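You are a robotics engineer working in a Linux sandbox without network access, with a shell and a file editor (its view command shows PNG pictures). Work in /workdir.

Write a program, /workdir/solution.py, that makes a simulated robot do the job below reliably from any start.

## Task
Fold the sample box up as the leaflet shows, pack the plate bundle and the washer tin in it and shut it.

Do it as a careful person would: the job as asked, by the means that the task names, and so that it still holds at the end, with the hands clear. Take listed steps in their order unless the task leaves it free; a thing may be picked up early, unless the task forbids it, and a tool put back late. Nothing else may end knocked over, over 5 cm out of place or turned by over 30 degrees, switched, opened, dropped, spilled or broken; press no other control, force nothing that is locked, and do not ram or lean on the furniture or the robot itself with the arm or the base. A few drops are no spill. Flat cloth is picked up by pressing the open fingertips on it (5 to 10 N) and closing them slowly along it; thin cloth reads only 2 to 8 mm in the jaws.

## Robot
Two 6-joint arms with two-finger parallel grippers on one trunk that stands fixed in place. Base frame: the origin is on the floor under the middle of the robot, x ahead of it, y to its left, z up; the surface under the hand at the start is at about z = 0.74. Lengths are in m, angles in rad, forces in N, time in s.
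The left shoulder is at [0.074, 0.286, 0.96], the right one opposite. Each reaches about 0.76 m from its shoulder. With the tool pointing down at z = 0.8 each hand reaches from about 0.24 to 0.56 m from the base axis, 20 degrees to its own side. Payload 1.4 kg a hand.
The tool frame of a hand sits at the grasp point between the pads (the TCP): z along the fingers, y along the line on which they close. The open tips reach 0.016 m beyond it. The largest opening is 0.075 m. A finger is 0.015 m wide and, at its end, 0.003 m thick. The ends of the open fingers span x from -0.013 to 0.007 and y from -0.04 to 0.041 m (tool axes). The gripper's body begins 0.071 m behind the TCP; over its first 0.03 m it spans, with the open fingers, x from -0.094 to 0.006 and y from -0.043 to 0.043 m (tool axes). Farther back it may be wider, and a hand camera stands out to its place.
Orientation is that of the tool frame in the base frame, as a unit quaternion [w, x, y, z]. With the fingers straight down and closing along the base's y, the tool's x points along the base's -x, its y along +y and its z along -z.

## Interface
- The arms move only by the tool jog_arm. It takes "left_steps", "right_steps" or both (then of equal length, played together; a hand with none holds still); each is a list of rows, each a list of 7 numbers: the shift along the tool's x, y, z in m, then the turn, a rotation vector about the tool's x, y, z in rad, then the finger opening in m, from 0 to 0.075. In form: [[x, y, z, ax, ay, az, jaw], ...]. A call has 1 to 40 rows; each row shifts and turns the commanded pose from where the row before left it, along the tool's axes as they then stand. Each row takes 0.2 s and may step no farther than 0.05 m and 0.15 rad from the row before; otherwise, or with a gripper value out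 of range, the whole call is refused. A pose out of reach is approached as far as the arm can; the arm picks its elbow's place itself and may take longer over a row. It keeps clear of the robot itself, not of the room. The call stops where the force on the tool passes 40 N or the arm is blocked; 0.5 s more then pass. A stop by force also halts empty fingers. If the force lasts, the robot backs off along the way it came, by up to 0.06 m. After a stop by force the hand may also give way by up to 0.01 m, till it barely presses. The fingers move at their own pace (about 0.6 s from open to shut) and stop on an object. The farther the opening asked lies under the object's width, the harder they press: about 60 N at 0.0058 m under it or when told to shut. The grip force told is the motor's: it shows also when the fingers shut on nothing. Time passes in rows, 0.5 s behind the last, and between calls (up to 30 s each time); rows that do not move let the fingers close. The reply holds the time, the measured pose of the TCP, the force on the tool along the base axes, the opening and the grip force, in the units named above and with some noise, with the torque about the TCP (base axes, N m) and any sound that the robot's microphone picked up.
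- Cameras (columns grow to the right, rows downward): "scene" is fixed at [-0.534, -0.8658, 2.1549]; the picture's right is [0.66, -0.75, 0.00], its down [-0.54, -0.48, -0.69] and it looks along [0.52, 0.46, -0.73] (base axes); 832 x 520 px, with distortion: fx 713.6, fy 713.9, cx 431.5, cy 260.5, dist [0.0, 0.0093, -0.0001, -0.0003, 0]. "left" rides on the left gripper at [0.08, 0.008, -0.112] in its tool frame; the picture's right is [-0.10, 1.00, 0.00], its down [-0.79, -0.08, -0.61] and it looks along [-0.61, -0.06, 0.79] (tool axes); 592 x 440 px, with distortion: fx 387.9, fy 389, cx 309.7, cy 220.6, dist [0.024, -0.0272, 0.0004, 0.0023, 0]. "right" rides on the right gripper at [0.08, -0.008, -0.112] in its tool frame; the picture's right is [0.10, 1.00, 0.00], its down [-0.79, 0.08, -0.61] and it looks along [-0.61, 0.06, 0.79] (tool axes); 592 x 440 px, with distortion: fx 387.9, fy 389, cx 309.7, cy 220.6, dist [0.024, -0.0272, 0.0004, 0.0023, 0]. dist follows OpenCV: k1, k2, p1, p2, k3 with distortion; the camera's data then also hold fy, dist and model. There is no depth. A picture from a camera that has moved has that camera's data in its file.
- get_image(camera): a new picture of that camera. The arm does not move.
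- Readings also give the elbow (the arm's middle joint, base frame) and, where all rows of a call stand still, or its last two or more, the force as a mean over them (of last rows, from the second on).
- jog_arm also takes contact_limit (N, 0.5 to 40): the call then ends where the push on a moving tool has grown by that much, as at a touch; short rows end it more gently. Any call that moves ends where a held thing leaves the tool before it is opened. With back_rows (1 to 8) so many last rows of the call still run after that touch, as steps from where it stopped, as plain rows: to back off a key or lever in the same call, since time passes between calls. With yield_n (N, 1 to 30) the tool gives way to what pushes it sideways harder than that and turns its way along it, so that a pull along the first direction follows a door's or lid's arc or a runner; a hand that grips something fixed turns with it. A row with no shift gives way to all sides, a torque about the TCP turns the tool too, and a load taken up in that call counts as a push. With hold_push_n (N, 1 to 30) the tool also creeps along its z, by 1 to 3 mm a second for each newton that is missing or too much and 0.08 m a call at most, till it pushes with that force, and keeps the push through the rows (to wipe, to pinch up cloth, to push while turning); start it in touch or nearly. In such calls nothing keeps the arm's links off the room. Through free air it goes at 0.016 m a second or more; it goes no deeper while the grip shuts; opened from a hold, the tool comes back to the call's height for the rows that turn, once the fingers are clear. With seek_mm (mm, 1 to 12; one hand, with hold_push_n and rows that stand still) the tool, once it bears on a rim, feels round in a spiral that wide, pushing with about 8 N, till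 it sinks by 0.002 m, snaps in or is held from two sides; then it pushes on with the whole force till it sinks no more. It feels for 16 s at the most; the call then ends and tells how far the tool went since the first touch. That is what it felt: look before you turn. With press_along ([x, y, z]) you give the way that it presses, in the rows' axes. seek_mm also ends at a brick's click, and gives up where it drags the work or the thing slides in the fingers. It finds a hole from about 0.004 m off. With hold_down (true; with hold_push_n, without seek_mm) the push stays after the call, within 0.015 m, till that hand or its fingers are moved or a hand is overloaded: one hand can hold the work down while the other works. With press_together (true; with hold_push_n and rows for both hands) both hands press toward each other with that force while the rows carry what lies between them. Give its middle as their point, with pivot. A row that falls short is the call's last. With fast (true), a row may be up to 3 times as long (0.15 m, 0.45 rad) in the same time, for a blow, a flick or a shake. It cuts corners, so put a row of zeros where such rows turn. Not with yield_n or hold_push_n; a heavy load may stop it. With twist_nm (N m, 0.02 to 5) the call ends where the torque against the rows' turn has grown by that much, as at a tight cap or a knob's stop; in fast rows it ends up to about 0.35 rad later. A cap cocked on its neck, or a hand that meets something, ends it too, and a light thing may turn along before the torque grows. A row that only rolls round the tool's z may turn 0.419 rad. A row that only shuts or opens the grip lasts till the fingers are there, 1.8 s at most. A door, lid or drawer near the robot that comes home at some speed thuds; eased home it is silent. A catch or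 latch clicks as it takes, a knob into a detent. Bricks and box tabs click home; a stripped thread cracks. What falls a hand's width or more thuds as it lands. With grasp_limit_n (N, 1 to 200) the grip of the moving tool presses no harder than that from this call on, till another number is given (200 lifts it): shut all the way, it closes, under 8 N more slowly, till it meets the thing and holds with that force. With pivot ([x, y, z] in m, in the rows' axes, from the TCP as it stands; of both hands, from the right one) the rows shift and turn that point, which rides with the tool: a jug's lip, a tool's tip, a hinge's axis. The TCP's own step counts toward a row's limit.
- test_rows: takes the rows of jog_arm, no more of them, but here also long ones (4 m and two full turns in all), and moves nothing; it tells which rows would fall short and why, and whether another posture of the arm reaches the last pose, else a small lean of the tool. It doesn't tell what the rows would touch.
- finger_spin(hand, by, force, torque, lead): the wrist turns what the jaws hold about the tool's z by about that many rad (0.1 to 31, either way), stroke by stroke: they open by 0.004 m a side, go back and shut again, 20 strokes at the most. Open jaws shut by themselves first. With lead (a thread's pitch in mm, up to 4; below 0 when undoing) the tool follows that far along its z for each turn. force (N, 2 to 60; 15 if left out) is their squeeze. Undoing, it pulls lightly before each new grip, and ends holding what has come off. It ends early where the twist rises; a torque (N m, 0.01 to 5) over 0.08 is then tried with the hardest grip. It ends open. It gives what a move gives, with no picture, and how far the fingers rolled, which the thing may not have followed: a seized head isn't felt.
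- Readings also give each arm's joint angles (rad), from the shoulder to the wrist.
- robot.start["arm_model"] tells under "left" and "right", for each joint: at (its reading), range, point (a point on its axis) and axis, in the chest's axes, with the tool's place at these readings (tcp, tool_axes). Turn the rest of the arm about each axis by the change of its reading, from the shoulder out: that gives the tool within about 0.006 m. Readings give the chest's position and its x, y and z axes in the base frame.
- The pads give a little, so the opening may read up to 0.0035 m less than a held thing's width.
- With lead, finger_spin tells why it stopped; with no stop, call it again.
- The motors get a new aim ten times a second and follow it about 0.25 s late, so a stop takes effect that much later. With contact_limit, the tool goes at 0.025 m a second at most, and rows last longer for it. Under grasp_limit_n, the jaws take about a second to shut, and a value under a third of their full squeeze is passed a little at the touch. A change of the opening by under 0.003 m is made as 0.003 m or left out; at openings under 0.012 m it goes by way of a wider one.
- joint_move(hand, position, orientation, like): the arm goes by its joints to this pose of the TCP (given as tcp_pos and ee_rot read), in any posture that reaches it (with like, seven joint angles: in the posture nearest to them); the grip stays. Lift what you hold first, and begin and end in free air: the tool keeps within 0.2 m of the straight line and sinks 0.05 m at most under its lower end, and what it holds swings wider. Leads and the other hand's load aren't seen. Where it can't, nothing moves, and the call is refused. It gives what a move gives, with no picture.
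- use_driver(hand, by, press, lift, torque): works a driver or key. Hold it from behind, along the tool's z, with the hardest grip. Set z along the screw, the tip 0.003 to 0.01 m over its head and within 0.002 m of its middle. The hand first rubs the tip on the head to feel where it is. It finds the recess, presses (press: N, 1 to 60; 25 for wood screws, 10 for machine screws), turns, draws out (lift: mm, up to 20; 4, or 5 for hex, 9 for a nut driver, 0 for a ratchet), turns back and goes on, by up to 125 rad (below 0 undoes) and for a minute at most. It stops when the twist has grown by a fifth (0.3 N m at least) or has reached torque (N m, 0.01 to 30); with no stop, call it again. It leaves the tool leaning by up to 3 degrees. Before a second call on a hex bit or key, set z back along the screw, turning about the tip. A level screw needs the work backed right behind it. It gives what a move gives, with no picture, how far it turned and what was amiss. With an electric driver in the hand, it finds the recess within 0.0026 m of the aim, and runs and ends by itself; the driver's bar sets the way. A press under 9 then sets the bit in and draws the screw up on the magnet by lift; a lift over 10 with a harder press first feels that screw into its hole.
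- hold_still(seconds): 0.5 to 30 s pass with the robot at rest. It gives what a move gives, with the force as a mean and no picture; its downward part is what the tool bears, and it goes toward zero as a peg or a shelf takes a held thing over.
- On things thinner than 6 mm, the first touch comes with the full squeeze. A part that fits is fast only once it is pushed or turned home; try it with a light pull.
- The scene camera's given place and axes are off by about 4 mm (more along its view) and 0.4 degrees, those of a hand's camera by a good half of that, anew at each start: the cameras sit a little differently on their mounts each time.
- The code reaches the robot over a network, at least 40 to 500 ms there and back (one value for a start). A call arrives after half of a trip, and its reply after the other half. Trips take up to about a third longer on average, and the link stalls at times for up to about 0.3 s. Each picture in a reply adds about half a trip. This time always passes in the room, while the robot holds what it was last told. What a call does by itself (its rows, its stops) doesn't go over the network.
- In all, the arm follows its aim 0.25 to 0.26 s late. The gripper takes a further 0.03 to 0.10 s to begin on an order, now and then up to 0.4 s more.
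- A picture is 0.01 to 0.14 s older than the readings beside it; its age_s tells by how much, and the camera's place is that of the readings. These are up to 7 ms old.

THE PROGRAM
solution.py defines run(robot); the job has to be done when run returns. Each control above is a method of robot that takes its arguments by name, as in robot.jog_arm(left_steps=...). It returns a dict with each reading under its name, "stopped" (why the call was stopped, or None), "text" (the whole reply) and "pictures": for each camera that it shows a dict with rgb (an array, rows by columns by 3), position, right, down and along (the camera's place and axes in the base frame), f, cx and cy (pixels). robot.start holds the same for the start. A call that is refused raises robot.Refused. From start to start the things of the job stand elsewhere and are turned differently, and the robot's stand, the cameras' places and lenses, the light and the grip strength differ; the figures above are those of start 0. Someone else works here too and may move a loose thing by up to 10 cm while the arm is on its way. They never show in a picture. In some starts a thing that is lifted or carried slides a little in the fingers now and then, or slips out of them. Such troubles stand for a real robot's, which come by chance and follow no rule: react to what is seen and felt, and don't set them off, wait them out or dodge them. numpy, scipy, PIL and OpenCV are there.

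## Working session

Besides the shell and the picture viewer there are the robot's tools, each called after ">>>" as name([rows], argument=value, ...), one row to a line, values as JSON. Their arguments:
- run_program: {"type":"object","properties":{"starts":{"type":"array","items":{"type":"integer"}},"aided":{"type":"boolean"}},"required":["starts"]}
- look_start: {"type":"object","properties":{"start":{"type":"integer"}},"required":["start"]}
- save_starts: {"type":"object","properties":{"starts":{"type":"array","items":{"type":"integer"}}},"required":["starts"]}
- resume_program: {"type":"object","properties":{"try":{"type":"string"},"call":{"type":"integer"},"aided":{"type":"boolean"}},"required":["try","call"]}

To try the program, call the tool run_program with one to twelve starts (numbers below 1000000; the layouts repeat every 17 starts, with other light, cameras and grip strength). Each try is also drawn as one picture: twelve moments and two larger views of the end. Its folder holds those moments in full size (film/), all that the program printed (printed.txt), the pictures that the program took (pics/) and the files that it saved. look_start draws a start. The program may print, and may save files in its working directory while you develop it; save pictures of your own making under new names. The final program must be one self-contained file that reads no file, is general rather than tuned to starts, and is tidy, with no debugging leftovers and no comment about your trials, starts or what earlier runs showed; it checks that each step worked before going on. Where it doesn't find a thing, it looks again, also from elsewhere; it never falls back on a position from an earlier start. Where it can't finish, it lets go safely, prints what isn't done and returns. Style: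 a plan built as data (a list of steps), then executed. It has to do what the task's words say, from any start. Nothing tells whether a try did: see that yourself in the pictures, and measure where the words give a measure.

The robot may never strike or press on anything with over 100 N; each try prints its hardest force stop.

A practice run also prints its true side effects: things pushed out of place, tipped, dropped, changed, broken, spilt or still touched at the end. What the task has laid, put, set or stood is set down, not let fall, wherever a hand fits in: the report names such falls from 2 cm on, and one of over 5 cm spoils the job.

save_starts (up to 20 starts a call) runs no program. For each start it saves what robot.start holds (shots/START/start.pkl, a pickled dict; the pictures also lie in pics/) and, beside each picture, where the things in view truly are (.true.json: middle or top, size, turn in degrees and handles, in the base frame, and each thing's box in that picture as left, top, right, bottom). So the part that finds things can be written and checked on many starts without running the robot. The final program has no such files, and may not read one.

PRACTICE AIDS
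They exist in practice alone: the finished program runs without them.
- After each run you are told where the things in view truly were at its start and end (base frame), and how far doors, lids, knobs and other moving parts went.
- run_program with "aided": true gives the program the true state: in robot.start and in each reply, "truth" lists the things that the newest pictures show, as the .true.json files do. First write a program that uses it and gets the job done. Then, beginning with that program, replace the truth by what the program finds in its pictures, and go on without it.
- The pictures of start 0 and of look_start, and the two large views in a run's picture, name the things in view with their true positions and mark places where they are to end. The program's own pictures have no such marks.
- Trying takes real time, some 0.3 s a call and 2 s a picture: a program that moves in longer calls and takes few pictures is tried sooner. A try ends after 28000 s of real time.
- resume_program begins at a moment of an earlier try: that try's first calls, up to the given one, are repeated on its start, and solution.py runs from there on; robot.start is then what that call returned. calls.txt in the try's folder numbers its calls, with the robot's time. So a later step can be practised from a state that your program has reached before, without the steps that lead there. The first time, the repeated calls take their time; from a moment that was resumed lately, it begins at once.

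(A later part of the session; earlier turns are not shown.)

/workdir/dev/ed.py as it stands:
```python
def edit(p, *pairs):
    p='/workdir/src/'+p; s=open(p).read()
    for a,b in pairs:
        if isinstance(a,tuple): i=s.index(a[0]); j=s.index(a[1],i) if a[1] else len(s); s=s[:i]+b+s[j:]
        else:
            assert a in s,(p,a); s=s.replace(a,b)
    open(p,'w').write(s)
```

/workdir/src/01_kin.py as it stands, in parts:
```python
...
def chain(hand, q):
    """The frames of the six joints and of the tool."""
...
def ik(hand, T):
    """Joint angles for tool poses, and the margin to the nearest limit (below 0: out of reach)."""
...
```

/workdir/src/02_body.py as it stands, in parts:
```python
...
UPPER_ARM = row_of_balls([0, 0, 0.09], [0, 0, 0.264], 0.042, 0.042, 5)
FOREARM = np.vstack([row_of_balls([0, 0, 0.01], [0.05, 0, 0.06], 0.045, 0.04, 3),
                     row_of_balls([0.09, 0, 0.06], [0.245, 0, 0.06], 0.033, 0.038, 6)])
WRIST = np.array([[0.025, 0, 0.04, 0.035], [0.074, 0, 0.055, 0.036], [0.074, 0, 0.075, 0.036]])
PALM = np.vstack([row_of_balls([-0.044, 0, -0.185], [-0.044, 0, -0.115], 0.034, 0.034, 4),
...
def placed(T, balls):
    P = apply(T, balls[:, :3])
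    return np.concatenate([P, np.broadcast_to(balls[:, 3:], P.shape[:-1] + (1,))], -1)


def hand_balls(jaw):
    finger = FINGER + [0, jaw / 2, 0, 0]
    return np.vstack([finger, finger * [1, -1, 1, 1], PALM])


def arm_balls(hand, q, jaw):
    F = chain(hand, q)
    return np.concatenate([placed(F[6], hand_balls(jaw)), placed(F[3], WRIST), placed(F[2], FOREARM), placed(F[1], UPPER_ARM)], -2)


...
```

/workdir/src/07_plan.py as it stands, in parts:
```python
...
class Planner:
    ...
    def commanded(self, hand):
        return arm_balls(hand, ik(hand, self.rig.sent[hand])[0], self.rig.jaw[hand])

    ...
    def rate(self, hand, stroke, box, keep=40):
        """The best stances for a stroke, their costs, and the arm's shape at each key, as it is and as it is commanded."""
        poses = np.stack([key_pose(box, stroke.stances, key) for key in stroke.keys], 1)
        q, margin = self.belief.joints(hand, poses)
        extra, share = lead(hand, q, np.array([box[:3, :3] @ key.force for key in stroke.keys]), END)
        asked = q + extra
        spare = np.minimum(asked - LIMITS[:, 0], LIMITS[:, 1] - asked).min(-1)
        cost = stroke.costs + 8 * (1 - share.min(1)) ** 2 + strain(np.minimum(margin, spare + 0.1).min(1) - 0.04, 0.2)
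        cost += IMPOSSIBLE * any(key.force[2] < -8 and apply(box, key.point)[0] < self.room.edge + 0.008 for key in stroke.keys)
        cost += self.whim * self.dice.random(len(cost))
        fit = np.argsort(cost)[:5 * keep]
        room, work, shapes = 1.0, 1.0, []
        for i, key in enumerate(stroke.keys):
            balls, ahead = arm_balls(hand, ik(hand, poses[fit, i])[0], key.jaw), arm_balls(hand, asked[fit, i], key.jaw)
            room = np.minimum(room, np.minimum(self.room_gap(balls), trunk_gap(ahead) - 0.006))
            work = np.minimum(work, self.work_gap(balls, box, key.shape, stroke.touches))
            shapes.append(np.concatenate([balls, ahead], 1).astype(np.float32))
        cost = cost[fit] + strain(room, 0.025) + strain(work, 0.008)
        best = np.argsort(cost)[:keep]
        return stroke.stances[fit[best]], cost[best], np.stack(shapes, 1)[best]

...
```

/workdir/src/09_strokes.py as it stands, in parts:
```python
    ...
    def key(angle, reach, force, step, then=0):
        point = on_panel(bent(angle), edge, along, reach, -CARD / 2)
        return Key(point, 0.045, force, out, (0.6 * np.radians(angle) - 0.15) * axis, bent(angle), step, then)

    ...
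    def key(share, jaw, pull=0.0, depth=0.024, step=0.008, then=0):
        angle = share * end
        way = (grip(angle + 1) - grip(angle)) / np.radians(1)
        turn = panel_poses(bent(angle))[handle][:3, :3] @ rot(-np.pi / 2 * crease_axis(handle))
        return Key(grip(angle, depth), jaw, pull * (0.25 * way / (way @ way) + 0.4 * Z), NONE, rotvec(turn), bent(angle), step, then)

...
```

```bash
cd /workdir; cat src/10_job.py
```

```text
# ---------------------------------------------------------------- the work

EASY = 12
ROOM_INSIDE = np.array([[-0.07, -0.062], [0.07, 0.076]])
BERTHS = np.array([(1, 0), (-1, 0), (0, 1), (0, -1), (1, 1), (-1, 1), (1, -1), (-1, -1)])


def wrapped(angle, period=2 * np.pi):
    return (angle + period / 2) % period - period / 2


def protrusion(name, place):
    """How far an item at a place in the box's frame stands out of the room that the shut box leaves."""
    points = item_outline(name, on_table(place))[:, :2]
    return max((ROOM_INSIDE[0] - points).max(), (points - ROOM_INSIDE[1]).max())


class Job:
    """Does the steps of a plan, and checks each in the pictures."""

    def __init__(self, robot):
        self.belief, self.room = Belief(robot.start), Room()
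        self.rig = Rig(robot, self.belief)
        self.planner = Planner(self.rig, self.room)
        self.eyes = Eyes(self.rig, self.planner)
        self.station = self.zone = self.doubts = self.way_back = None
        self.attempt = 0

    # ---- strokes

    def pairs(self, roles, strokes):
        """Options for Planner.best_of: the hand at the box's 'front' or 'lid' end does each (stroke, the other hand's)."""
        front = 'left' if self.belief.sense > 0 else 'right'
        hands = [front if role == 'front' else OTHER[front] for role in roles]
        return [dict(zip((hand, OTHER[hand]), pair)) for hand in hands for pair in strokes]

    def follow(self, stances, ways):
        """Leads the hands through {hand: keys} in step, staying where the first hand's keys say so."""
        (first, keys), rise = next(iter(ways.items())), 0.0
        stops = [number for number, key in enumerate(keys[:-1], 1) if key.then] + [len(keys)]
        for start, stop in zip([0] + stops, stops):
            self.rig.move({h: [shifted(self.planner.aim(stances[h], key), rise * Z) for key in way[start:stop]] for h, way in ways.items()})
            if keys[stop - 1].then == FEEL:
                rise = np.clip(self.rig.miss(first)[2], -0.004, 0.004)
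            elif keys[stop - 1].then:
                self.rig.wait(keys[stop - 1].then)

    def take_places(self, strokes, stances):
        aims = {h: self.planner.aim(stances[h], stroke.keys[0]) for h, stroke in strokes.items()}
        self.planner.travel({**aims, **{h: PARK[h] for h in SIDE if h not in aims}})

    def choose(self, options, may_slide=True):
        """The strokes and stances of the best option, after sliding the box to where one is easy if none is."""
        cost, strokes, stances = self.planner.best_of(options, self.belief.box())
        cost += self.crowding(self.belief.x[:3])
        place = self.better_place(options, cost) if cost > EASY and may_slide else None
        if place is not None:
            self.slide(place)
            cost, strokes, stances = self.planner.best_of(options, self.belief.box())
        if strokes is None:
            raise Failure('the hands find no room for it')
        return strokes, stances

    def prepare(self, strokes, stances):
        self.take_places(strokes, stances)
        for hand in strokes:
            self.eyes.glance(hand)

    def perform(self, strokes, stances):
        """One hand may hold the box first and let go last."""
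        holds = {h: stroke for h, stroke in strokes.items() if stroke.leave}
        for hand, hold in holds.items():
            self.follow(stances, {hand: hold.keys})
        self.follow(stances, {h: stroke.keys for h, stroke in strokes.items() if h not in holds})
        for hand, hold in holds.items():
            self.follow(stances, {hand: hold.leave})

    def fold(self, options, expected):
        """Does the best of the options, after which some creases should have about these angles."""
        chosen = self.choose(options)
        self.prepare(*chosen)
        self.doubts = list(expected)
        self.perform(*chosen)
        self.belief.assume(expected, 0.15)

    # ---- where the box lies

    def outlines(self, places):
        """The box's outline at these places, as balls."""
        return as_balls(apply(self.belief.box(places), box_outline(self.belief.shape)[EDGE_CUT][::2]), 0.002)

    def crowding(self, places):
        return 1.5 * EASY * ramp(self.room.gap(self.outlines(places)), 0.011, 0.002)

    def survey(self):
        """Finds everything, and chooses the station, the place where both hands get at all sides of the box, and the zone
        to be kept free. The more cramped the station is, the wider that is, as the box will have to be shifted about."""
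        self.eyes.survey()
        now, sense = self.belief.x[:3], self.belief.sense
        ideal = np.array([np.clip(self.room.edge + 0.125, 0.405, 0.43), 0.09 * sense, now[2] - wrapped(now[2], np.pi)])
        changes = grid(np.arange(-0.12, 0.031, 0.005), np.arange(-0.05, 0.051, 0.01), np.arange(-2, 3) * 0.08)
        outlines = self.outlines(ideal + changes)
        cost = changes ** 2 @ [2500, 1500, 60] + strain(self.room.gap(outlines), 0.03) + self.crowding(ideal + changes)
        cost += 1.5 * ramp(self.room.item_gap(outlines), 0.05, 0.04)
        if cost.min() >= IMPOSSIBLE:
            raise Failure('the table seems to have no room for the blank')
        self.station = (ideal + changes)[cost.argmin()]
        way = [self.room.from_blank(self.belief.box(place)) for place in np.linspace(now, self.station, 9)]
        self.zone = np.minimum(np.min(way, 0) - 0.012, way[-1] - max(0.038, 0.03 + ideal[0] - self.station[0]))

    def better_place(self, options, cost):
        """A place about the station where one of the options is easier than this; None if there is none."""
        changes = grid(np.arange(-2, 6) * 0.0125, np.arange(-2, 3) * 0.04, np.arange(-3, 4) * 0.1)
        places = self.station + changes[np.argsort(changes ** 2 @ [2500, 400, 40])]
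        loose = self.room.item_gap(self.outlines(places), [name for name in ITEMS if self.unpacked(name) < 0.02])
        places = places[(self.crowding(places) == 0) & (loose > 0.01)]
        best = min(cost, IMPOSSIBLE) - 4, None
        for count, place in enumerate([*places[:16], *self.planner.dice.permutation(places[16:])[:90]]):
            best = min(best, (self.planner.best_of(options, self.belief.box(place))[0], place), key=lambda b: b[0])
            if best[0] < EASY * (0.5 + count / 100) or (count > 50 and cost < IMPOSSIBLE):
                break
        return best[1]

    def distance_to(self, place):
        """How far the box's ends are from where they would be at a place."""
        ends = np.array([[0, -0.1, 0], [0, 0.22, 0]])
        return np.linalg.norm(apply(self.belief.box(place), ends) - apply(self.belief.box(), ends), axis=1).max()

    def next_place(self, place):
        """The end of the next piece of the way to a place; it keeps nearer to the robot if something is in the way."""
        now = self.belief.x[:3]
        goals = now + (place - now) / np.ceil(self.distance_to(place) / 0.085) - np.arange(5)[:, None] * 0.008 * X
        gaps = self.room.gap(self.outlines(now + np.linspace(0, 1, 6)[:, None, None] * (goals - now)))
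        return goals[(gaps[1:].min(0) > min(0.001, gaps[0, 0] - 0.002)).argmax()]

    def slide(self, place):
        """Slides the box to a place, a piece at a time."""
        for _ in range(6):
            if self.distance_to(place) < 0.008:
                return
            goal, shape = self.next_place(place), self.belief.shape
            move = inv(self.belief.box()) @ self.belief.box(goal)
            if self.belief.lies_on == 'back wall':
                options = self.pairs(('lid', 'front'), [(dragging(shape, move, (0, 0.2)),)])
            elif self.belief.fixed:
                options = self.pairs(('front', 'lid'), [(towing(shape, move),)])
            else:
                spots = [((x, near), (x, far)) for near in (-0.05, 0.01) for far in (0.22, 0.17) for x in (0, -0.055, 0.055)]
                options = self.pairs(('front',), [[dragging(shape, move, spot) for spot in pair] for pair in spots])
            chosen = self.choose(options, may_slide=False)
            self.prepare(*chosen)
            self.doubts = []
            self.perform(*chosen)
            self.belief.place(goal, 0.006, 0.025)
            self.take_stock()

    def bring_to_station(self):
        self.slide(self.station)

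    # ---- folding

    def holds(self, spots, shape, force=22):
        return [holding(spot, list(PANELS)[panel_at(np.array(spot))], shape, force) for spot in spots]

    def pry(self, name, edge):
        strokes = [prying(self.belief.shape, name, edge, along, 44 + 4 * self.attempt) for along in (0, -0.03)]
        self.fold(self.pairs(('front', 'lid'), strokes), {name: 14})

    def hoist(self, name, grips, end):
        strokes = [hoisting(self.belief.shape, name, *grip, angle) for angle in np.arange(end + 3 * self.attempt, 33, -4) for grip in grips]
        self.fold(self.pairs(('front', 'lid'), strokes), {name: 16})

    def stand_up(self, side, press):
        shape, end = self.belief.shape, 140 + 3 * self.attempt
        holds = self.holds(((0.02, 0.06), (-0.02, 0.06), (0, 0.11)), {**shape, side: end})
        self.fold(self.pairs(('front',), [(sweeping(shape, side, -0.03, end, press), hold) for hold in holds]),
                  {side: 82, **{ear: shape[ear] for ear in carried_by([side])[1:]}})

    def tuck(self, ear, holders):
        shape, options = self.belief.shape, []
        for span in ((13, 115), (35, 115), (13, 85), (60, 115), (13, 62), (90, 115)):
            for role, spots in holders.items():
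                options += self.pairs((role,), [(tucking(shape, ear, span), hold) for hold in self.holds(spots, shape, 12)])
        self.fold(options, {PANELS[ear].parent: shape[PANELS[ear].parent] - 4, ear: 85})

    def roll(self):
        """Rolls the front wall over the ears, while the other hand sets first one side upright and then the other."""
        shape = self.belief.shape
        strokes, stances = self.choose(self.pairs(('front',), [(rolling(shape, way), pinching(shape, 'far side', 0.045, 10)) for way in (1, -1)]))
        self.prepare(strokes, stances)
        (hand, stroke), (other, hold) = strokes.items()
        self.doubts, pause = ['wall top', 'far side', 'near side'], stroke.keys[ROLL_PAUSE - 1]
        self.follow(stances, {other: hold.keys})
        self.follow(stances, {hand: stroke.keys[:ROLL_PAUSE]})
        if self.rig.miss(hand) @ unit(self.rig.aim[hand].force) > 0.008:
            raise Failure('the wall has slipped off the finger')
        self.belief.assume({name: pause.shape[name] for name in FRONT})
        rest = Stroke(stroke.keys[ROLL_PAUSE - 1:], stances[hand][None], np.zeros(1), tuple(PANELS))
        holds = [pinching(self.belief.shape, 'near side', along, 12) for along in (0.045, 0.06)]
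        _, second, second_stances = self.planner.best_of([{hand: rest, other: hold} for hold in holds], self.belief.box())
        if second:
            self.follow(stances, {other: hold.leave})
            hold, stances = second[other], second_stances
            self.planner.travel({other: self.planner.aim(stances[other], hold.keys[0])})
            self.follow(stances, {other: hold.keys})
        self.follow(stances, {hand: stroke.keys[ROLL_PAUSE:-2]})
        self.squeeze_wall(hand, self.planner.aim(stances[hand], stroke.keys[-2]))
        self.follow(stances, {hand: stroke.keys[-2:]})
        self.follow(stances, {other: hold.leave})
        if self.rig.clicks:
            self.doubts = []
            self.belief.fix(dict.fromkeys(TRAY, 90))

    def squeeze_wall(self, hand, astride):
        """Squeezes the inner wall in. The fingers then hold it lightly, while the heel of the hand presses its tabs home."""
        rig = self.rig
        if rig.grip(hand, 0.0, 8, grasp_limit_n=200) < WALL + 0.004:
            rig.grip(hand, 0.0, 6, grasp_limit_n=9)
            press = shifted(astride, (TABLE + 0.056 - apply(astride.pose, HEEL)[2]) * Z)._replace(jaw=0.0, force=-25 * Z, at=HEEL, step=0.005)
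            rig.move({hand: [press] * 3})
        rig.grip(hand, 0.02, 5, grasp_limit_n=200)

    def latch(self):
        self.fold(self.pairs(('front',), [(latching(self.belief.shape),)]), {name: 90 for name in FRONT})

    def tilt(self, tops):
        """Tips the tray up to the first of these angles that the hands can do, and sets it down on its base."""
        shape = self.belief.shape
        start = shape['back wall'] * (self.belief.lies_on == 'back wall')
        strokes = [tilting(shape, along, start, max(top, start), draw) for top in tops for draw in (0, 0.05, 0.08) for along in (0.05, 0.03)]
        strokes = [(stroke._replace(costs=stroke.costs + number // 6 * 3),) for number, stroke in enumerate(strokes)]
        chosen = self.choose(self.pairs(('front', 'lid'), strokes))
        self.prepare(*chosen)
        self.doubts, self.belief.rests = [], EITHER_WAY
        self.perform(*chosen)
        self.belief.assume({'back wall': max(shape['back wall'], 0.45 * tops[0])}, 0.15)

    def fold_in(self, name, along, end, press, spots):
        """Folds a panel of the lid, while the other hand presses the lid onto the table."""
        belief, end = self.belief, end + 3 * self.attempt
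        laid = {**belief.shape, 'held': 'back wall', 'lid': 0}
        holds = [rocking(belief.shape, spot, {**laid, name: end}) for spot in spots]
        strokes, stances = self.choose(self.pairs(('lid',), [(sweeping(laid, name, along, end, press), hold) for hold in holds]))
        (hand, stroke), (other, hold) = strokes.items()
        self.prepare({other: hold}, stances)
        self.doubts, belief.rests = [name], ['back wall']
        try:
            self.follow(stances, {other: hold.keys})
            belief.loosen(0.002, 0.015, 0.03)
            self.planner.travel({hand: self.planner.aim(stances[hand], stroke.keys[0])})
            self.eyes.glance(hand)
            self.follow(stances, {hand: stroke.keys})
            belief.assume({name: 0.6 * end}, 0.15)
            self.planner.travel({hand: PARK[hand]})
            self.follow(stances, {other: hold.leave})
        finally:
            belief.rests = EITHER_WAY

    def shut(self):
        self.fold(self.pairs(('lid',), [shutting(self.belief.shape)]), {'back wall': 89, 'lid': 92})
        self.belief.assume({'flap': 87, 'near wing': 92, 'far wing': 92}, 0.03)

    # ---- the things to pack

    def beside_box(self, place):
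        """A place on the table in the box's frame."""
        T = inv(self.belief.box()) @ on_table(place)
        return np.array([T[0, 3], T[1, 3], np.arctan2(T[1, 0], T[0, 0])])

    def gripping(self, hand, name):
        return abs(self.rig.opening(hand) - ITEMS[name].across + 0.001) < 0.006

    def best_carry(self, name, start, goals, height):
        strokes = [(carrying(name, start, goal, turn, height),) for goal in goals
                   for turn in sorted((0, 0.8, -0.8, 1.6, -1.6) if is_round(name) else wrapped(goal[2] - start[2] + np.array([0, np.pi])), key=abs)]
        return self.planner.best_of(self.pairs(('lid', 'front'), strokes), self.belief.box())

    def pick_up(self, name, goals, height):
        """Takes an item in such a way that it can be set down at one of the goals; gives the stances and the keys left."""
        self.eyes.find_item(name)
        start = self.beside_box(self.room.items[name])
        _, strokes, stances = self.best_carry(name, start, goals, height)
        if strokes is None:
            raise Failure('no hand gets at the ' + name)
        self.take_places(strokes, stances)
        (hand, stroke), = strokes.items()
        seen = self.eyes.spot(name, [self.eyes.sight(hand)], self.room.items[name])
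        change = self.beside_box(self.room.items[name]) - start
        turn = 0.0 if is_round(name) else wrapped(change[2], np.pi)
        if not seen or np.linalg.norm(change[:2]) > 0.025 or abs(turn) > 0.3:
            raise Failure('the %s is not where it was' % name)
        keys = [key._replace(point=key.point + change * [1, 1, 0], tilt=key.tilt + turn * Z) for key in stroke.keys[:4]]
        self.follow(stances, {hand: keys[:3]})
        self.rig.grip(hand, 0.0, 8, grasp_limit_n=60)
        if not self.gripping(hand, name):
            raise Failure('the fingers missed the ' + name)
        self.rig.carrying, self.way_back = hand, (name, [self.planner.aim(stances[hand], key) for key in keys])
        del self.room.items[name]
        self.follow(stances, {hand: keys[3:]})
        return stances, stroke.keys[4:]

    def carry(self, name, goals, height):
        stances, keys = self.pick_up(name, goals, height)
        hand = self.rig.carrying
        self.planner.travel({hand: self.planner.aim(stances[hand], keys[0])})
        if height:
            self.eyes.glance(hand)
        if not self.gripping(hand, name):
            raise Failure('the %s has slipped out' % name)
        self.follow(stances, {hand: keys[:3]})
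        self.rig.carrying = None
        self.rig.grip(hand, keys[3].jaw, 5, grasp_limit_n=200)
        self.follow(stances, {hand: keys[3:]})
        self.room.items[name] = np.r_[apply(self.belief.box(), keys[3].point)[:2], 0]
        self.eyes.find_item(name)

    def in_the_way(self, name):
        if name not in self.room.items:
            return 1
        return -self.room.lookup(self.zone, *item_outline(name, on_table(self.room.items[name]))[:, :2].T).min()

    def free_spots(self, name, turns):
        """Some places near an item, out of the blank's way, where it could lie turned by so much."""
        room, (x, y) = self.room, Room.POINTS[:, :2].T
        size, now = np.hypot(ITEMS[name].length, ITEMS[name].across) / 2, room.items[name]
        reach = np.min([np.linalg.norm((Room.POINTS - shoulder(hand))[:, :2], axis=1) for hand in SIDE], 0)
        free = (np.minimum(self.zone, room.from_blank(self.belief.box())).ravel() > size + 0.012) & (np.abs(reach - 0.38) < 0.14)
        balls = as_balls(Room.POINTS, size)[:, None]
        free &= (x > room.edge + size + 0.02) & (room.gap(balls) > 0.025) & (room.item_gap(balls, (name,)) > 0.03)
        order = np.argsort(np.hypot(x - now[0], y - now[1]) + 1.5 * np.maximum(0.37 - x, 0))
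        return [self.beside_box(np.r_[spot, now[2] + turn]) for spot in Room.POINTS[order[free[order]], :2][:320:40] for turn in turns]

    def clear_away(self, name):
        if name in self.room.items:
            self.carry(name, self.free_spots(name, (0, 0.8, -0.8)), 0.0)
        else:
            self.eyes.find_item(name)

    def unpacked(self, name):
        return protrusion(name, self.beside_box(self.room.items[name])) if name in self.room.items else 1

    def berths(self, name):
        """The places for an item in the tray, beside the middle and clear of the other one."""
        def clear(berth):
            outline = item_outline(name, self.belief.box() @ pose(rot(berth[2] * Z), berth * [1, 1, 0]))
            return protrusion(name, berth) < -0.003 and self.room.item_gap(as_balls(outline), (name,)) > 0.005

        return list(filter(clear, np.c_[0.033 * BERTHS + [0, 0.005], np.arctan2(*BERTHS.T[::-1]) + (0 if is_round(name) else np.pi / 2)]))

    def pack(self, name):
        """Sets an item down in the tray; if no hand can do that in one grip, lays it ready for that."""
        def effort(start, goals, height):
            return self.best_carry(name, start, goals, height)[0]

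        self.doubts, berths = [], self.berths(name)
        start = self.beside_box(self.room.items[name]) if name in self.room.items else None
        if start is None or effort(start, berths, CARD) < EASY:
            return self.carry(name, berths, CARD)
        spots = [spot for spot in self.free_spots(name, (0, 0.8, -0.8, 1.6)) if effort(start, [spot], 0.0) < EASY]
        if not spots:
            return self.carry(name, berths, CARD)
        self.carry(name, [min(spots, key=lambda spot: effort(spot, berths, CARD))], 0.0)

    # ---- carrying a plan out

    def take_stock(self):
        """Looks at the box if it was touched since the last look."""
        if self.doubts is not None and self.station is not None:
            self.eyes.look(self.doubts)
        self.doubts = None

    def put_back(self):
        """Sets a carried item down where it was taken."""
        hand, (name, aims) = self.rig.carrying, self.way_back
        if self.gripping(hand, name):
            with suppress(Failure):
                self.planner.travel({hand: aims[3]})
                self.rig.move({hand: [aims[2]._replace(jaw=0.0, force=aims[3].force)]})
            with suppress(Failure):
                down = apply(self.rig.aim[hand].pose, END)[2] - TABLE
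                self.rig.move({hand: [shifted(self.rig.aim[hand]._replace(force=NONE, step=0.005), -down * Z)]})
        self.rig.carrying = None

    def withdraw(self):
        """Lets go, and draws the fingers back along their length."""
        rig = self.rig
        rig.settle()
        if rig.carrying:
            self.put_back()
        for hand in SIDE:
            with suppress(Failure):
                if rig.reading[hand + '_finger_force'] > 3:
                    rig.grip(hand, min(rig.opening(hand) + 0.025, 0.075), grasp_limit_n=200)
                for _ in range(4):
                    aim = rig.aim[hand]
                    if apply(aim.pose, END)[2] < TABLE + 0.08 or self.planner.work_gap(self.planner.resting(hand), self.belief.box()) < 0.025:
                        rig.move({hand: [shifted(aim._replace(step=0.012), 0.03 * unit(0.5 * Z - aim.pose[:3, 2]))]})
        self.doubts = self.doubts or []

    def achieve(self, step, plan):
        """Tries a step till the pictures show it done; the longer that takes, the more of its slack is granted."""
        for attempt in range(step.tries + 1):
            try:
                self.take_stock()
                if step.shortfall(self) <= step.slack * ramp(attempt, 1, 3):
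                    return True
                if attempt < step.tries:
                    for need in plan:
                        if need.title in step.needs and need.shortfall(self) > need.slack:
                            self.achieve(need, plan)
                    self.attempt = self.planner.whim = min(attempt, 2)
                    step.action(self, *step.arguments)
            except Failure as failure:
                print('%s: %s' % (step.title, failure))
                self.withdraw()
        return False


# ---------------------------------------------------------------- the plan

Step = namedtuple('Step', 'title action arguments shortfall slack needs tries', defaults=(0, (), 5))
Step.__doc__ = """What a Job is to do; by how much it is not yet done, and how much of that will do if need be;
and the earlier steps that have to hold still."""


def short_of(degrees, *creases):
    return lambda job: degrees - sum(job.belief.shape[name] for name in creases)


def make_plan():
    plan = [Step('find the blank', Job.survey, (), lambda job: job.station is None, tries=2)]
    plan += [Step('move the %s aside' % name, Job.clear_away, (name,), lambda job, name=name: job.in_the_way(name), 0.02, tries=8) for name in ITEMS]
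    plan += [Step('slide the blank into reach', Job.bring_to_station, (), lambda job: job.distance_to(job.station) - 0.01, 0.02)]

    across = [('far side', handle, (holder, 0.021)) for handle, holder in ((-0.03, 0.03), (-0.03, 0), (0.03, -0.03))]
    plan += [Step('crack the far side', Job.pry, ('far side', 'near side'), short_of(9, 'far side'), 3),
             Step('stand the far side up', Job.stand_up, ('far side', 20), short_of(72, 'far side'), 8, ('crack the far side',)),
             Step('crack the near side', Job.hoist, ('near side', across, 46), short_of(9, 'near side'), 3, ('stand the far side up',)),
             Step('stand the near side up', Job.stand_up, ('near side', 12), short_of(72, 'near side'), 8, ('crack the near side',))]

    for end, holders in (('back', {'front': ((0, 0.26),), 'lid': ((0, -0.11),)}), ('front', {'front': ((0, 0.11),)})):
        for side in ('far', 'near'):
            ear = '%s %s ear' % (side, end)
            plan += [Step('turn the %s in' % ear, Job.tuck, (ear, holders), short_of(68, ear), 10, ('stand the %s side up' % side,))]

    by_a_side = [(side, 0.045, (0, 0.032)) for side in ('near side', 'far side')]
    plan += [Step('crack the front wall', Job.hoist, ('front wall', by_a_side, 42), short_of(8, *FRONT), 3),
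             Step('roll the front wall over', Job.roll, (), short_of(250, *FRONT), 0,
                  ('turn the far front ear in', 'turn the near front ear in', 'crack the front wall')),
             Step('press its tabs home', Job.latch, (), lambda job: 2 - job.rig.clicks, 0, ('roll the front wall over',))]

    by_the_sides = [(side, 0.035, (0, 0.021)) for side in ('near side', 'far side')]
    for wing, side in (('far wing', 'near side'), ('near wing', 'far side')):
        plan += [Step('crack the ' + wing, Job.hoist, (wing, [(side, 0.035, (y, 0.021)) for y in (-0.02, 0.01)], 46), short_of(8, wing), 3)]
    plan += [Step('crack the flap', Job.hoist, ('flap', by_the_sides, 38), short_of(8, 'flap'), 3),
             Step('fold the back wall up', Job.tilt, ((91, 85, 79),), short_of(28, 'back wall'), 5)]

    for wing, s in (('far wing', 1), ('near wing', -1)):
        spots = [(s * x, y) for x, y in ((0, 0.138), (0.02, 0.145), (0.02, 0.17))]
        plan += [Step('fold the %s in' % wing, Job.fold_in, (wing, 0.01 + 0.01 * s, 155, 11, spots), short_of(91, wing), 3, ('crack the ' + wing,))]
    plan += [Step('fold the flap in', Job.fold_in, ('flap', -0.035, 102, 0, ((0, 0.16), (0, 0.14))), short_of(52, 'flap'), 10, ('crack the flap',)),
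             Step('set the tray down', Job.tilt, ((0,),), lambda job: job.belief.lies_on != 'base')]

    plan += [Step('pack the ' + name, Job.pack, (name,), lambda job, name=name: job.unpacked(name), 0.016, tries=10) for name in ITEMS]
    return plan + [Step('shut the lid', Job.shut, (), short_of(176, 'back wall', 'lid'), 2)]


def execute(job, plan):
    """Does the steps in turn; gives those that are not done."""
    for number, step in enumerate(plan):
        if not job.achieve(step, plan):
            return plan[number:]
    return []


def run(robot):
    job = Job(robot)
    left_undone = execute(job, make_plan())
    with suppress(Failure):
        job.planner.travel(PARK)
    print('Not done: ' + '; '.join(step.title for step in left_undone) if left_undone else 'The box is folded, packed and shut.')
```

```bash
cd /workdir; cat dev/ed.py | head -30; cat dev/wrap.py; cat dev/full.py; cat dev/t3.py
```

```text
def edit(p, *pairs):
    p='/workdir/src/'+p; s=open(p).read()
    for a,b in pairs:
        if isinstance(a,tuple): i=s.index(a[0]); j=s.index(a[1],i) if a[1] else len(s); s=s[:i]+b+s[j:]
        else:
            assert a in s,(p,a); s=s.replace(a,b)
    open(p,'w').write(s)


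# ================================================================ development wrapper
import pickle, time, os, traceback
np.set_printoptions(precision=1, suppress=True, linewidth=220)
import builtins
def print(*a, **k):
    with open('log.txt', 'a') as f: builtins.print(*a, **k, file=f)
if os.environ.get('OFFLINE'): print = builtins.print
class Counter:
    def __init__(s, r, n=0): s.r, s.n, s.start, s.Refused, s.truth, s.t, s.fresh, s.when = r, n, r.start, r.Refused, {}, 0, {}, {}
    def __getattr__(s, k):
        f = getattr(s.r, k)
        def g(**kw):
            s.n += 1
            try: r = f(**kw)
            except s.Refused as e: print('  !! #%d refused' % s.n, k, str(e)[:150]); raise
            s.t = r.get('time', s.t)
            if r.get('stopped'): print('  !! #%d' % s.n, r['stopped'][:100])
            for l in r['text'].split('\n'):
                if any(w in l.lower() for w in ('sound', 'click', 'thud', 'hear', 'crack', 'out of reach')): print('  ** #%d' % s.n, l[:120])
            if k == 'get_image': s.fresh = things(r); s.truth.update(s.fresh); s.when.update({n: s.n for n in s.fresh})
            return r
        return g
def things(r):
    t = r.get('truth') or []
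    return {x['name']: x for x in (t['things'] if isinstance(t, dict) else t)}
def tname(n, sense):
    if n == 'base': return 'sample box'
    a, b = ('right', 'left') if sense > 0 else ('left', 'right')
    return 'sample box ' + n.replace('wing', 'lid wing').replace('flap', 'lid flap').replace('near', a).replace('far', b)
def ab(n): return ''.join(w[0] for w in n.split()) if ' ' in n else n
def truth_angles(t, sense): return {n: t[tname(n, sense)]['now'] for n in CREASES if tname(n, sense) in t}
def truth_place(belief, t, angles):
    P = panel_poses({**belief.shape, **angles}); A = []; W = []
    for n, p in PANELS.items():
        if tname(n, belief.sense) in t:
            x = t[tname(n, belief.sense)]
            A.append((apply(P[p.parent], p.hinge)[:2] if p.parent else np.zeros(2)) * [belief.sense, 1]); W.append(x.get('pivot', x['centre'])[:2])
    if len(A) < 3: return None
    A = np.array(A) @ [1, 1j]; W = np.array(W) @ [1, 1j]
    r = ((W - W.mean()) * (A - A.mean()).conj()).sum(); r /= abs(r); c = W.mean() - r * A.mean()
    return np.array([c.real, c.imag, belief.x[2] + (np.angle(r) - belief.x[2] + np.pi) % (2 * np.pi) - np.pi])
SIGHTS = []
_sight = Eyes.sight
def sight_logged(self, hand):
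    before = pickle.dumps(self.belief.__dict__); s = _sight(self, hand); s.n = self.rig.robot.n; s.truth = dict(self.rig.robot.fresh)
    pickle.dump(dict(belief=before, hand=hand, n=s.n, white=self.white[hand], jaw=self.rig.opening(hand), other=self.planner.resting(OTHER[hand]), truth=s.truth,
                     items=dict(self.room.items), picture={k: v for k, v in s.picture.items() if k != 'rgb'}), open('sight%04d.pkl' % s.n, 'wb'))
    return s
Eyes.sight = sight_logged
_register = Eyes.register
def register_logged(self, sight, *a, **k):
    b = self.belief; tip = apply(inv(b.lens(sight.hand)), END); V = sight.view(); t0 = time.process_time()
    fit = _register(self, sight, *a, **k)
    d = (apply(inv(sight.view()), tip) - apply(inv(V), tip)) * 1000
    print('    fit #%d %s' % (sight.n, sight.hand[0]), '%d/%d' % (fit.found.sum(), fit.shown.sum()) if fit else 'NONE', d, '%.1fs' % (time.process_time() - t0))
    return fit
Eyes.register = register_logged
_best = Planner.best_of
def best_logged(self, options, box):
    t0 = time.process_time(); r = _best(self, options, box)
    print('    plan cost %.1f' % r[0], 'option', [o is r[1] for o in options].index(True) if r[1] else None, 'of', len(options), {h[0]: (R[:, 2].round(2).tolist(), R[:, 0].round(2).tolist()) for h, R in (r[2] or {}).items()} if r[1] else '', 'at', box[:2, 3] * 1000, '%.1fs' % (time.process_time() - t0))
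    return r
Planner.best_of = best_logged
_move = Rig.move
def move_logged(self, ways, **k):
    _move(self, ways, **k); B = inv(self.belief.box())
    for h in ways:
        a = self.aim[h]
        print('      #%d %s' % (self.robot.n, h[0]), 'aim', apply(B @ a.pose, a.at) * 1000, 'miss', B[:3, :3] @ self.miss(h) * 1000, 'F', B[:3, :3] @ self.reading[h + '_contact_force'], 'w%.1f' % (self.opening(h) * 1000))
Rig.move = move_logged
_grip = Rig.grip
def grip_logged(self, hand, jaw, *a, **k):
    w = _grip(self, hand, jaw, *a, **k); print('      #%d %s grip %.0f -> %.1f' % (self.robot.n, hand[0], jaw * 1000, w * 1000)); return w
Rig.grip = grip_logged
_stock = Job.take_stock
def stock_logged(self):
    d = self.doubts is not None and self.station is not None
    try: _stock(self)
    finally:
        if d: report(self.rig, self.room)
Job.take_stock = stock_logged
_spot = Eyes.spot
def spot_logged(self, name, sights, near=None):
    r = _spot(self, name, sights, near); t = self.rig.robot.truth.get(name)
    print('    spot #%d' % self.rig.robot.n, name, self.room.items[name] * [1000, 1000, 57.3] if r else None, t and (t['centre'], t['yaw'], t.get('tilt'))); return r
Eyes.spot = spot_logged
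RIG = ('jaw', 'sent', 'q', 'lag', 'aim', 'carrying', 'clicks')
def save_state(job, title):
    rig = job.rig
    d = dict(title=title, n=rig.robot.n, belief=vars(job.belief), room=vars(job.room), white=job.eyes.white, truth=rig.robot.truth,
             rig={k: getattr(rig, k) for k in RIG if k != 'aim'}, aim={h: tuple(a) for h, a in rig.aim.items()},
             job={k: v for k, v in vars(job).items() if k not in ('belief', 'room', 'rig', 'planner', 'eyes', 'way_back')})
    if not os.environ.get('OFFLINE'): pickle.dump(d, open('state%04d.pkl' % rig.robot.n, 'wb'))
def START_PICTURES(path):
    import glob; out = {}
    for f in sorted(glob.glob('/workdir/runs/*_start%s/sight0*.pkl' % path.split('_start')[1].split('/')[0]))[-40:]:
        d = pickle.load(open(f, 'rb')); out[d['hand']] = dict(d['picture'], rgb=np.zeros((440, 592, 3), np.uint8))
    return out
def load_state(robot, path):
    d = pickle.load(open(path, 'rb')); robot.n = d['n']; robot.truth = d['truth']
    job = Job.__new__(Job); job.belief = Belief.__new__(Belief); job.belief.fixed = []; job.belief.rests = ['base']; vars(job.belief).update(d['belief']); vars(job.belief).pop('lies_on', 0);
    if not job.belief.fixed and d['rig'].get('clicks'): job.belief.fixed = list(TRAY)
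    job.room = Room(); vars(job.room).update(d['room'])
    rig = job.rig = Rig.__new__(Rig); rig.robot, rig.belief, rig.reading = robot, job.belief, robot.start; rig.clicks = 0; vars(rig).update(d['rig']); rig.aim = {h: Aim(*a) for h, a in d['aim'].items()}
    job.planner = Planner(rig, job.room); robot.start.setdefault('pictures', {}); robot.start['pictures'] = {**START_PICTURES(path), **robot.start['pictures']}; job.eyes = Eyes(rig, job.planner); job.eyes.white = d['white']; job.way_back = None; vars(job).update(d['job'])
    return job, d['title']
class Enough(Exception): pass
def logged_plan(stop=None):
    def wrap(step):
        def action(job, *a):
            save_state(job, step.title)
            if step.title == stop: raise Enough
            print('=== #%d %.0fs' % (job.rig.robot.n, job.rig.robot.t), step.title, 'attempt', job.attempt); step.action(job, *a)
            if step.action is Job.survey: report(job.rig, job.room); print('edge %.3f station' % job.room.edge, job.station * [1000, 1000, 57.3]); save_map(job.room)
        return step._replace(action=action)
    return [wrap(s) for s in make_plan()]
def dev_run(robot, stop=None, resume=None, tries=None):
    robot = Counter(robot); plan = logged_plan(stop); first = 0
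    if tries: plan = [s._replace(tries=tries) for s in plan]
    if resume:
        job, title = load_state(robot, resume); first = [s.title for s in plan].index(title)
    else: job = Job(robot)
    undone = None
    try:
        for step in plan[first:]:
            if step.title == stop: job.take_stock(); save_state(job, stop); break
            if not job.achieve(step, plan): undone = step.title; break
        with suppress(Failure): job.planner.travel(PARK)
    except Enough: pass
    except Exception: print(traceback.format_exc()); undone = 'CRASH'
    print('END', undone, '%.0fs' % robot.t); builtins.print('END', undone)
WATCH = []
def peek(rig, hands, label=''):
    t = {}
    for c in list(hands) + ['scene']:
        t.update(things(rig.robot.get_image(camera=c))); A = truth_angles(t, rig.belief.sense)
        if all(n in A for n in WATCH): break
    print('        ~#%d' % rig.robot.n, label, ' '.join('%s %s' % (ab(n), '%.0f' % A[n] if n in A else '?') for n in WATCH), 'tilt', t.get('sample box', {}).get('tilt'))
def watch(*names, hands=None):
    WATCH[:] = names
    def move(self, ways, **k):
        for aims in zip(*ways.values()):
            move_logged(self, {h: [a] for h, a in zip(ways, aims)}, **k); peek(self, ways)
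    def grip(self, hand, *a, **k):
        w = grip_logged(self, hand, *a, **k); peek(self, [hand]); return w
    Rig.move = lambda self, ways, **k: (move if hands is None or set(ways) & set(hands) else move_logged)(self, ways, **k); Rig.grip = grip
def report(rig, room, label=''):
    b = rig.belief; t = rig.robot.truth; A = truth_angles(t, b.sense); S = b.shape; p = truth_place(b, rig.robot.fresh, {**S, **A}); old = {n: rig.robot.n - rig.robot.when.get(tname(n, b.sense), 0) > 3 for n in CREASES}
    print('  #%d %.0fs cpu%.0f' % (rig.robot.n, rig.robot.t, time.process_time()), label, b.lies_on, b.x[:3] * [1000, 1000, 57.3], 'err', None if p is None else (b.x[:3] - p) * [1000, 1000, 57.3], 'tilt', t.get('sample box', {}).get('tilt'))
    print('     ', ' '.join('%s %.0f%s' % (ab(n), S[n], '(%.0f%s)' % (A[n], '~' if old[n] else '!!' * int(abs(A[n] - S[n]) > 6)) if n in A else '') for n in CREASES if max(abs(S[n]), abs(A.get(n, 0))) > 2 and not (n in b.fixed and abs(A.get(n, 90) - 90) < 4)))
def report_items(rig, room):
    t = rig.robot.truth
    for n in ITEMS: print('     ', n, room.items[n] * [1000, 1000, 57.3] if n in room.items else None, n in t and (t[n]['centre'], t[n]['yaw'], t[n].get('tilt')))
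def save_map(room, name='map.png'):
    cv2.imwrite(name, np.dstack([(room.low == 0) * 150, np.broadcast_to((room.XS < room.edge)[:, None], room.low.shape) * 100, (room.tall == 0) * 255]).astype(np.uint8)[::-1, ::-1])
def run(robot): dev_run(robot)
from dry import *
job,title=start('/workdir/runs/088_start15/'+sorted(os.listdir('/workdir/runs/088_start15'),key=lambda f:(not f.startswith('state'),f))[1])
job.eyes.survey=lambda: None; job.survey(); print(job.station*1000)
plan=S.logged_plan()
for step in plan[[s.title for s in plan].index(title):]:
    LOG.clear(); t=time.process_time(); ok=job.achieve(step._replace(tries=2 if "pack" in step.title else 1),plan)
    if LOG: print(step.title, ok, costs(), (job.belief.x[:3]*[1000,1000,57.3]).round(), ' '.join(l for l in LOG if l.startswith(step.title)),flush=True)
    if not ok: break
```

```bash
cd /workdir; cat src/06_rig.py
```

```text
# ---------------------------------------------------------------- moving the arms

MOST_LEAD = 0.1, 0.29
Aim = namedtuple('Aim', 'pose jaw force at step', defaults=(NONE, END, 0.02))


def tips_at(R, point, across=0.0):
    """The tool pose that puts the finger ends (or the point that far across them) there."""
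    return pose(R, point - R @ END - R[..., 1] * np.asarray(across)[..., None])


def shifted(aim, shift):
    return aim._replace(pose=pose(p=shift) @ aim.pose)


def blend(A, B, share):
    """Poses between A and B; the finger ends go straight."""
    R = A[:3, :3] @ rot(share[:, None] * rotvec(A[:3, :3].T @ B[:3, :3]))
    a, b = apply(A, END), apply(B, END)
    return tips_at(R, a + share[:, None] * (b - a))


def lead(hand, q, force, at):
    """How far the joints must be asked beyond their places for a point of the tool to exert a force, and what share
    of the force they can be asked for."""
    frames = chain(hand, q)
    point = frames[6][..., :3, 3] + (frames[6][..., :3, :3] @ at[..., None])[..., 0]
    extra = torques(frames, point, force) * (1 / STIFFNESS + FLEX)
    change = fk(hand, q + extra) - frames[6]
    far, turned = np.linalg.norm(change[..., :3, 3], axis=-1), np.linalg.norm(change[..., :3, :3], axis=(-1, -2)) / np.sqrt(2)
    share = 1 / np.maximum(1, np.maximum(far / MOST_LEAD[0], turned / MOST_LEAD[1]))
    return extra * share[..., None], share


def joint_paths(ways):
    """Postures, a row apart, that lead each hand of {hand: [postures]} through its own, all ending together."""
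    marks = {h: np.r_[0, np.cumsum(np.abs(np.diff(qs, axis=0) * [1.4, 1.4, 1.4, 1, 1, 1]).max(1) + 1e-6)] for h, qs in ways.items()}
    share = np.linspace(0, 1, 2 + int(max(m[-1] for m in marks.values()) / 0.12))
    return {h: np.stack([np.interp(share * marks[h][-1], marks[h], q) for q in np.transpose(qs)], 1) for h, qs in ways.items()}


class Rig:
    """Moves the soft arms to true poses: it asks for as much more as friction and the wanted force take up."""

    def __init__(self, robot, belief):
        self.robot, self.belief, self.reading, self.carrying, self.clicks = robot, belief, robot.start, None, 0
        self.jaw = {h: min(0.075, self.opening(h)) for h in SIDE}
        self.sent, self.q, self.lag, self.aim = {}, {}, {}, {}
        self.settle()

    def call(self, control, **arguments):
        self.reading = getattr(self.robot, control)(**arguments)
        self.clicks += sum(line.count('click') for line in self.reading['text'].split('\n') if line.startswith('heard'))

    def opening(self, hand):
        return self.reading[hand + '_grip_width']

    def joints(self, hand):
        return ik(hand, read_pose(self.reading, hand))[0]

    def tool(self, hand):
        load = STIFFNESS * (ik(hand, self.sent[hand])[0] - self.joints(hand))
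        return self.belief.tool(hand, self.joints(hand) - FLEX * load)

    def miss(self, hand):
        """How far the working finger's end is from where it is meant to be."""
        aim = self.aim[hand]
        return apply(self.tool(hand), aim.at) - apply(aim.pose, aim.at)

    def anchor(self, hand):
        """Makes the commanded pose that of the readings."""
        T = self.sent[hand] = read_pose(self.reading, hand)
        x, y, z, w = Rotation.from_matrix(T[:3, :3]).as_quat()
        with suppress(self.robot.Refused):
            self.call('joint_move', hand=hand, position=T[:3, 3].tolist(), orientation=[w, x, y, z])

    def settle(self):
        """Takes the arms as they stand."""
        for h in SIDE:
            self.anchor(h)
            self.q[h], self.lag[h] = ik(h, self.sent[h])[0], np.zeros(6)
            self.aim[h] = Aim(self.belief.tool(h, self.q[h]), self.jaw[h])

    def commands(self, hand, qs, loads):
        out = []
        for q, extra in zip(qs, lead(hand, qs, loads[:, :3], loads[:, 3:])[0]):
            self.lag[hand] = np.clip(self.lag[hand] + 4 * (q - self.q[hand]), -DEAD_BAND, DEAD_BAND)
            self.q[hand] = q
            out.append(np.clip(q + extra + self.lag[hand], LIMITS[:, 0] + 0.01, LIMITS[:, 1] - 0.01))
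        return fk(hand, np.array(out))

    def rows(self, goals):
        """Splits {hand: [(pose, opening)]} into rows: the goal's number, {hand: row} and {hand: pose after it}."""
        at = {h: self.sent[h] for h in goals}
        for number, goal in enumerate(zip(*goals.values())):
            steps = [as_vector(inv(at[h]) @ T) for h, (T, _) in zip(goals, goal)]
            count = 1 + int(max(max(np.linalg.norm(s[:3]) / 0.045, np.linalg.norm(s[3:]) / 0.14) for s in steps))
            for poses in zip(*(blend(at[h], T, np.arange(1, count + 1) / count) for h, (T, _) in zip(goals, goal))):
                row = {h: as_vector(inv(at[h]) @ T).tolist() + [float(jaw)] for h, T, (_, jaw) in zip(goals, poses, goal)}
                at = dict(zip(goals, poses))
                yield number, row, at

    def send(self, goals, **options):
        """Commands {hand: [(pose, opening)]}. A stop because card left a grip drops the push of both hands;
        that is taken up again."""
        rows = list(self.rows(goals))
        for first in range(0, len(rows), 40):
            part = rows[first:first + 40]
            self.call('jog_arm', **{h + '_steps': [row[h] for _, row, _ in part] for h in goals}, **options)
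            why = self.reading['stopped'] or ('out of reach' if 'out of reach' in self.reading['text'] else None)
            stop_row = re.search(r'in row (\d+)', why or '')
            number, row, at = part[min(int(stop_row.group(1)), len(part)) - 1 if stop_row else -1]
            for h in goals:
                self.sent[h], self.jaw[h] = at[h], row[h][6]
            if why and 'left the tool' in why and not self.carrying:
                pushes = {h: [(self.sent[h], self.jaw[h])] * 2 for h in SIDE}
                for h in SIDE:
                    self.anchor(h)
                self.send(pushes)
                return self.send({h: goal[number:] for h, goal in goals.items()}, **options)
            if why:
                self.settle()
                raise Failure('an arm was stopped: ' + why)

    def move(self, ways, **options):
        """Leads the hands through {hand: [aims]} in straight lines, in step with each other."""
        poses, jaws, loads = ({h: [] for h in ways} for _ in range(3))
        at = dict(self.aim)
        for aims in zip(*ways.values()):
            count = np.ceil(max(max(np.linalg.norm(apply(aim.pose, END) - apply(at[h].pose, END)) / aim.step,
                                    np.linalg.norm(as_vector(inv(at[h].pose) @ aim.pose)[3:]) / 0.12,
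                                    np.linalg.norm(aim.force - at[h].force) / 3, 1) for h, aim in zip(ways, aims)))
            share = np.arange(1, count + 1) / count
            for h, aim in zip(ways, aims):
                now, at[h] = at[h], aim
                poses[h] += list(blend(now.pose, aim.pose, share))
                jaws[h] += list(now.jaw + share * (aim.jaw - now.jaw))
                loads[h] += list(np.linspace(np.r_[now.force, now.at], np.r_[aim.force, aim.at], len(share) + 1)[1:])
        postures = {h: self.belief.joints(h, np.array(poses[h])) for h in ways}
        if min(margin.min() for _, margin in postures.values()) < 0:
            raise Failure('a hand cannot reach')
        self.aim = at
        self.send({h: list(zip(self.commands(h, postures[h][0], np.array(loads[h])), jaws[h])) for h in ways}, **options)

    def swing(self, paths, aims):
        """Leads the hands by their joints along {hand: postures} to {hand: aim}."""
        self.aim = {**self.aim, **aims}
        self.send({h: [(T, aims[h].jaw) for T in self.commands(h, qs[1:], np.zeros((len(qs) - 1, 6)))] for h, qs in paths.items()})

    def grip(self, hand, jaw, rows=4, **options):
        """Opens or shuts the fingers where they stand."""
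        self.aim[hand] = self.aim[hand]._replace(jaw=jaw)
        self.send({hand: [(self.sent[hand], jaw)] * rows}, **options)
        return self.opening(hand)

    def wait(self, seconds):
        self.call('hold_still', seconds=seconds)
```

```bash
cd /workdir/dev; cat > /tmp/e.py <<'E'
from ed import edit
edit('02_body.py', ("def arm_balls(hand, q, jaw):\n    F = chain(hand, q)\n    return np.concatenate([placed(F[6], hand_balls(jaw)), placed(F[3], WRIST), placed(F[2], FOREARM), placed(F[1], UPPER_ARM)], -2)",
 "def arm_balls(hand, q, jaw, forearm=FOREARM):\n    F = chain(hand, q)\n    return np.concatenate([placed(F[6], hand_balls(jaw)), placed(F[3], WRIST), placed(F[2], forearm), placed(F[1], UPPER_ARM)], -2)"),
 ("WRIST = np.array(", "GUARDED_FOREARM = FOREARM + [0, 0, 0, 0.012]\nWRIST = np.array("))
edit('07_plan.py', ("return arm_balls(hand, ik(hand, self.rig.sent[hand])[0], self.rig.jaw[hand])", "return arm_balls(hand, ik(hand, self.rig.sent[hand])[0], self.rig.jaw[hand], GUARDED_FOREARM)"),
 ("arm_balls(hand, asked[fit, i], key.jaw)", "arm_balls(hand, asked[fit, i], key.jaw, GUARDED_FOREARM)"))
E
PYTHONPATH=. python3 /tmp/e.py; cat dry.py | head -60; ./mk.sh dev/wrap.py dev/full.py; time python3 t3.py
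```

```text
import os; os.environ['OFFLINE']='1'; os.environ['OPENBLAS_NUM_THREADS']='1'
import sys, glob, time, builtins, numpy as np
from fake import *
LOG=[]
def quiet(*a,**k): LOG.append(' '.join(str(x) for x in a))
S.print=quiet
S.Rig.move=S._move; S.Job.take_stock=S._stock
def look(self, unsure=()):
    k=np.zeros(len(S.PANELS)); t=time.process_time(); self.watch(list(unsure),k); self.belief.rests=self.belief.rests[-1:] if os.environ.get('BACK') and len(unsure)>1 else self.belief.rests[:1]; S.print('watch %.1fs'%(time.process_time()-t),' '.join('%s %.0f'%(S.ab(n),v) for n,v in zip(S.PANELS,k)))
S.Eyes.look=look; S.Eyes.sight=lambda s,h: None; S.Eyes.glance=lambda *a,**k: None; S.Eyes.spot=lambda *a,**k: True
def find_item(self,name):
    near=self.room.items[name]; _find(self,name); self.room.items[name]=near
_find=S.Eyes.find_item; S.Eyes.find_item=find_item
S.Rig.miss=lambda *a: np.zeros(3)
S.Job.gripping=lambda *a: True
def grip(self,hand,jaw,*a,**k):
    S._grip(self,hand,jaw,*a,**k); self.clicks+=2*(k.get('grasp_limit_n')==9); return 0.009
S.Rig.grip=grip
_carry=S.Job.carry
def carry(self,name,goals,height):
    _carry(self,name,goals,height)
    y=[a for a in self.rig.aim.values() if a is not S.PARK['left'] and a is not S.PARK['right']]
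    if height and name=='plate bundle': p=self.beside_box(self.room.items[name]); self.room.items[name][2]=self.belief.x[2]+np.pi/2*(abs(p[0])>0.02)
S.Job.carry=carry
def costs():
    c=[l.split()[2]+'/'+l.split()[4] for l in LOG if 'plan cost' in l]; return ' '.join(c if len(c)<5 else c[:2]+['..%d..'%len(c)]+c[-2:])
def start(path):
    n=int(path.split('start')[1].split('/')[0]); f=Fake(n%17); r=S.Counter(f); job,title=S.load_state(r,path)
    f.T=dict(job.rig.sent); f.w=dict(job.rig.jaw); job.rig.reading=f.reading(); return job,title
if __name__=='__main__':
  for run in sys.argv[1:]:
    job,title=start(sorted(glob.glob(f'/workdir/runs/{run}/state*.pkl'))[int(os.environ.get('STATE',1))]); plan=S.logged_plan(); out=[]
    if os.environ.get('STATION'): job.choose_station()
    for step in plan[[s.title for s in plan].index(title):]:
        LOG.clear(); t=time.process_time(); t0=job.rig.robot.t; ok=job.achieve(step._replace(tries=2 if "pack" in step.title else 1),plan)
        if LOG: out.append('%s%s[%s]%s'%(''.join(w[0] for w in step.title.split() if w!='the'),'' if ok else '!!!',costs(),' '.join(l for l in LOG if l.startswith(step.title))))
        if os.environ.get('P') and LOG: print(out[-1][:200], job.belief.x[:3]*[1000,1000,57.3], 'cpu %.0f'%(time.process_time()-t), flush=True)
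        if os.environ.get('V'): print('\n'.join(LOG)); print('cpu %.1f sim %.0f'%(time.process_time()-t,job.rig.robot.t-t0))
        if not ok and not os.environ.get('GO'): break
    print(run,job.station*[1000,1000,57.3],' '.join(out),'sim %.0f calls %d cpu %.0f'%(job.rig.robot.t,job.rig.robot.n,time.process_time()),flush=True)
2390 solution.py
[ 330. -110.   80.]
move the plate bundle aside True 0.0/48 [328.  76.  -3.] 
move the washer tin aside True 0.0/120 [328.  76.  -3.] 
slide the blank into reach True 0.0/0 0.0/0 0.0/0 [ 330. -110.    5.] 
crack the far side True 100.0/None 100.0/None ..22.. 0.0/0 7.4/0 [ 355. -190.   16.] 
stand the far side up True 1.1/2 [ 355. -190.   16.] 
crack the near side True 0.3/14 [ 355. -190.   16.] 
stand the near side up True 4.2/2 [ 355. -190.   16.] 
turn the far back ear in True 1.3/0 [ 355. -190.   16.] 
turn the near back ear in True 5.3/10 [ 355. -190.   16.] 
turn the far front ear in True 0.4/0 [ 355. -190.   16.] 
turn the near front ear in True 0.7/3 [ 355. -190.   16.] 
crack the front wall True 100.0/None 100.0/None ..24.. 0.0/0 4.3/3 [ 305. -110.   -7.] 
roll the front wall over True 4.2/0 100.0/None [ 305. -110.   -7.] 
crack the far wing True 100.0/None 1.1/4 1.0/0 1.1/4 [ 330. -110.    5.] 
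crack the near wing True 100.0/None 100.0/None ..6.. 0.0/0 3.6/5 [ 343. -110.    5.] 
crack the flap True 0.7/0 [ 343. -110.    5.] 
fold the back wall up True 0.2/4 [ 343. -110.    5.] 
fold the far wing in True 2.7/2 [ 343. -110.    5.] 
fold the near wing in True 100.0/None 100.0/None ..21.. 0.1/0 4.6/0 [343. -70. -13.] 
fold the flap in True 0.3/1 [343. -70. -13.] 
pack the plate bundle True 0.0/8 0.0/8 [343. -70. -13.] 
pack the washer tin True 0.0/15 0.0/15 [343. -70. -13.] 
shut the lid True 0.6/0 [343. -70. -13.] 
real	2m7.888s
user	2m3.582s
sys	0m4.234s
```

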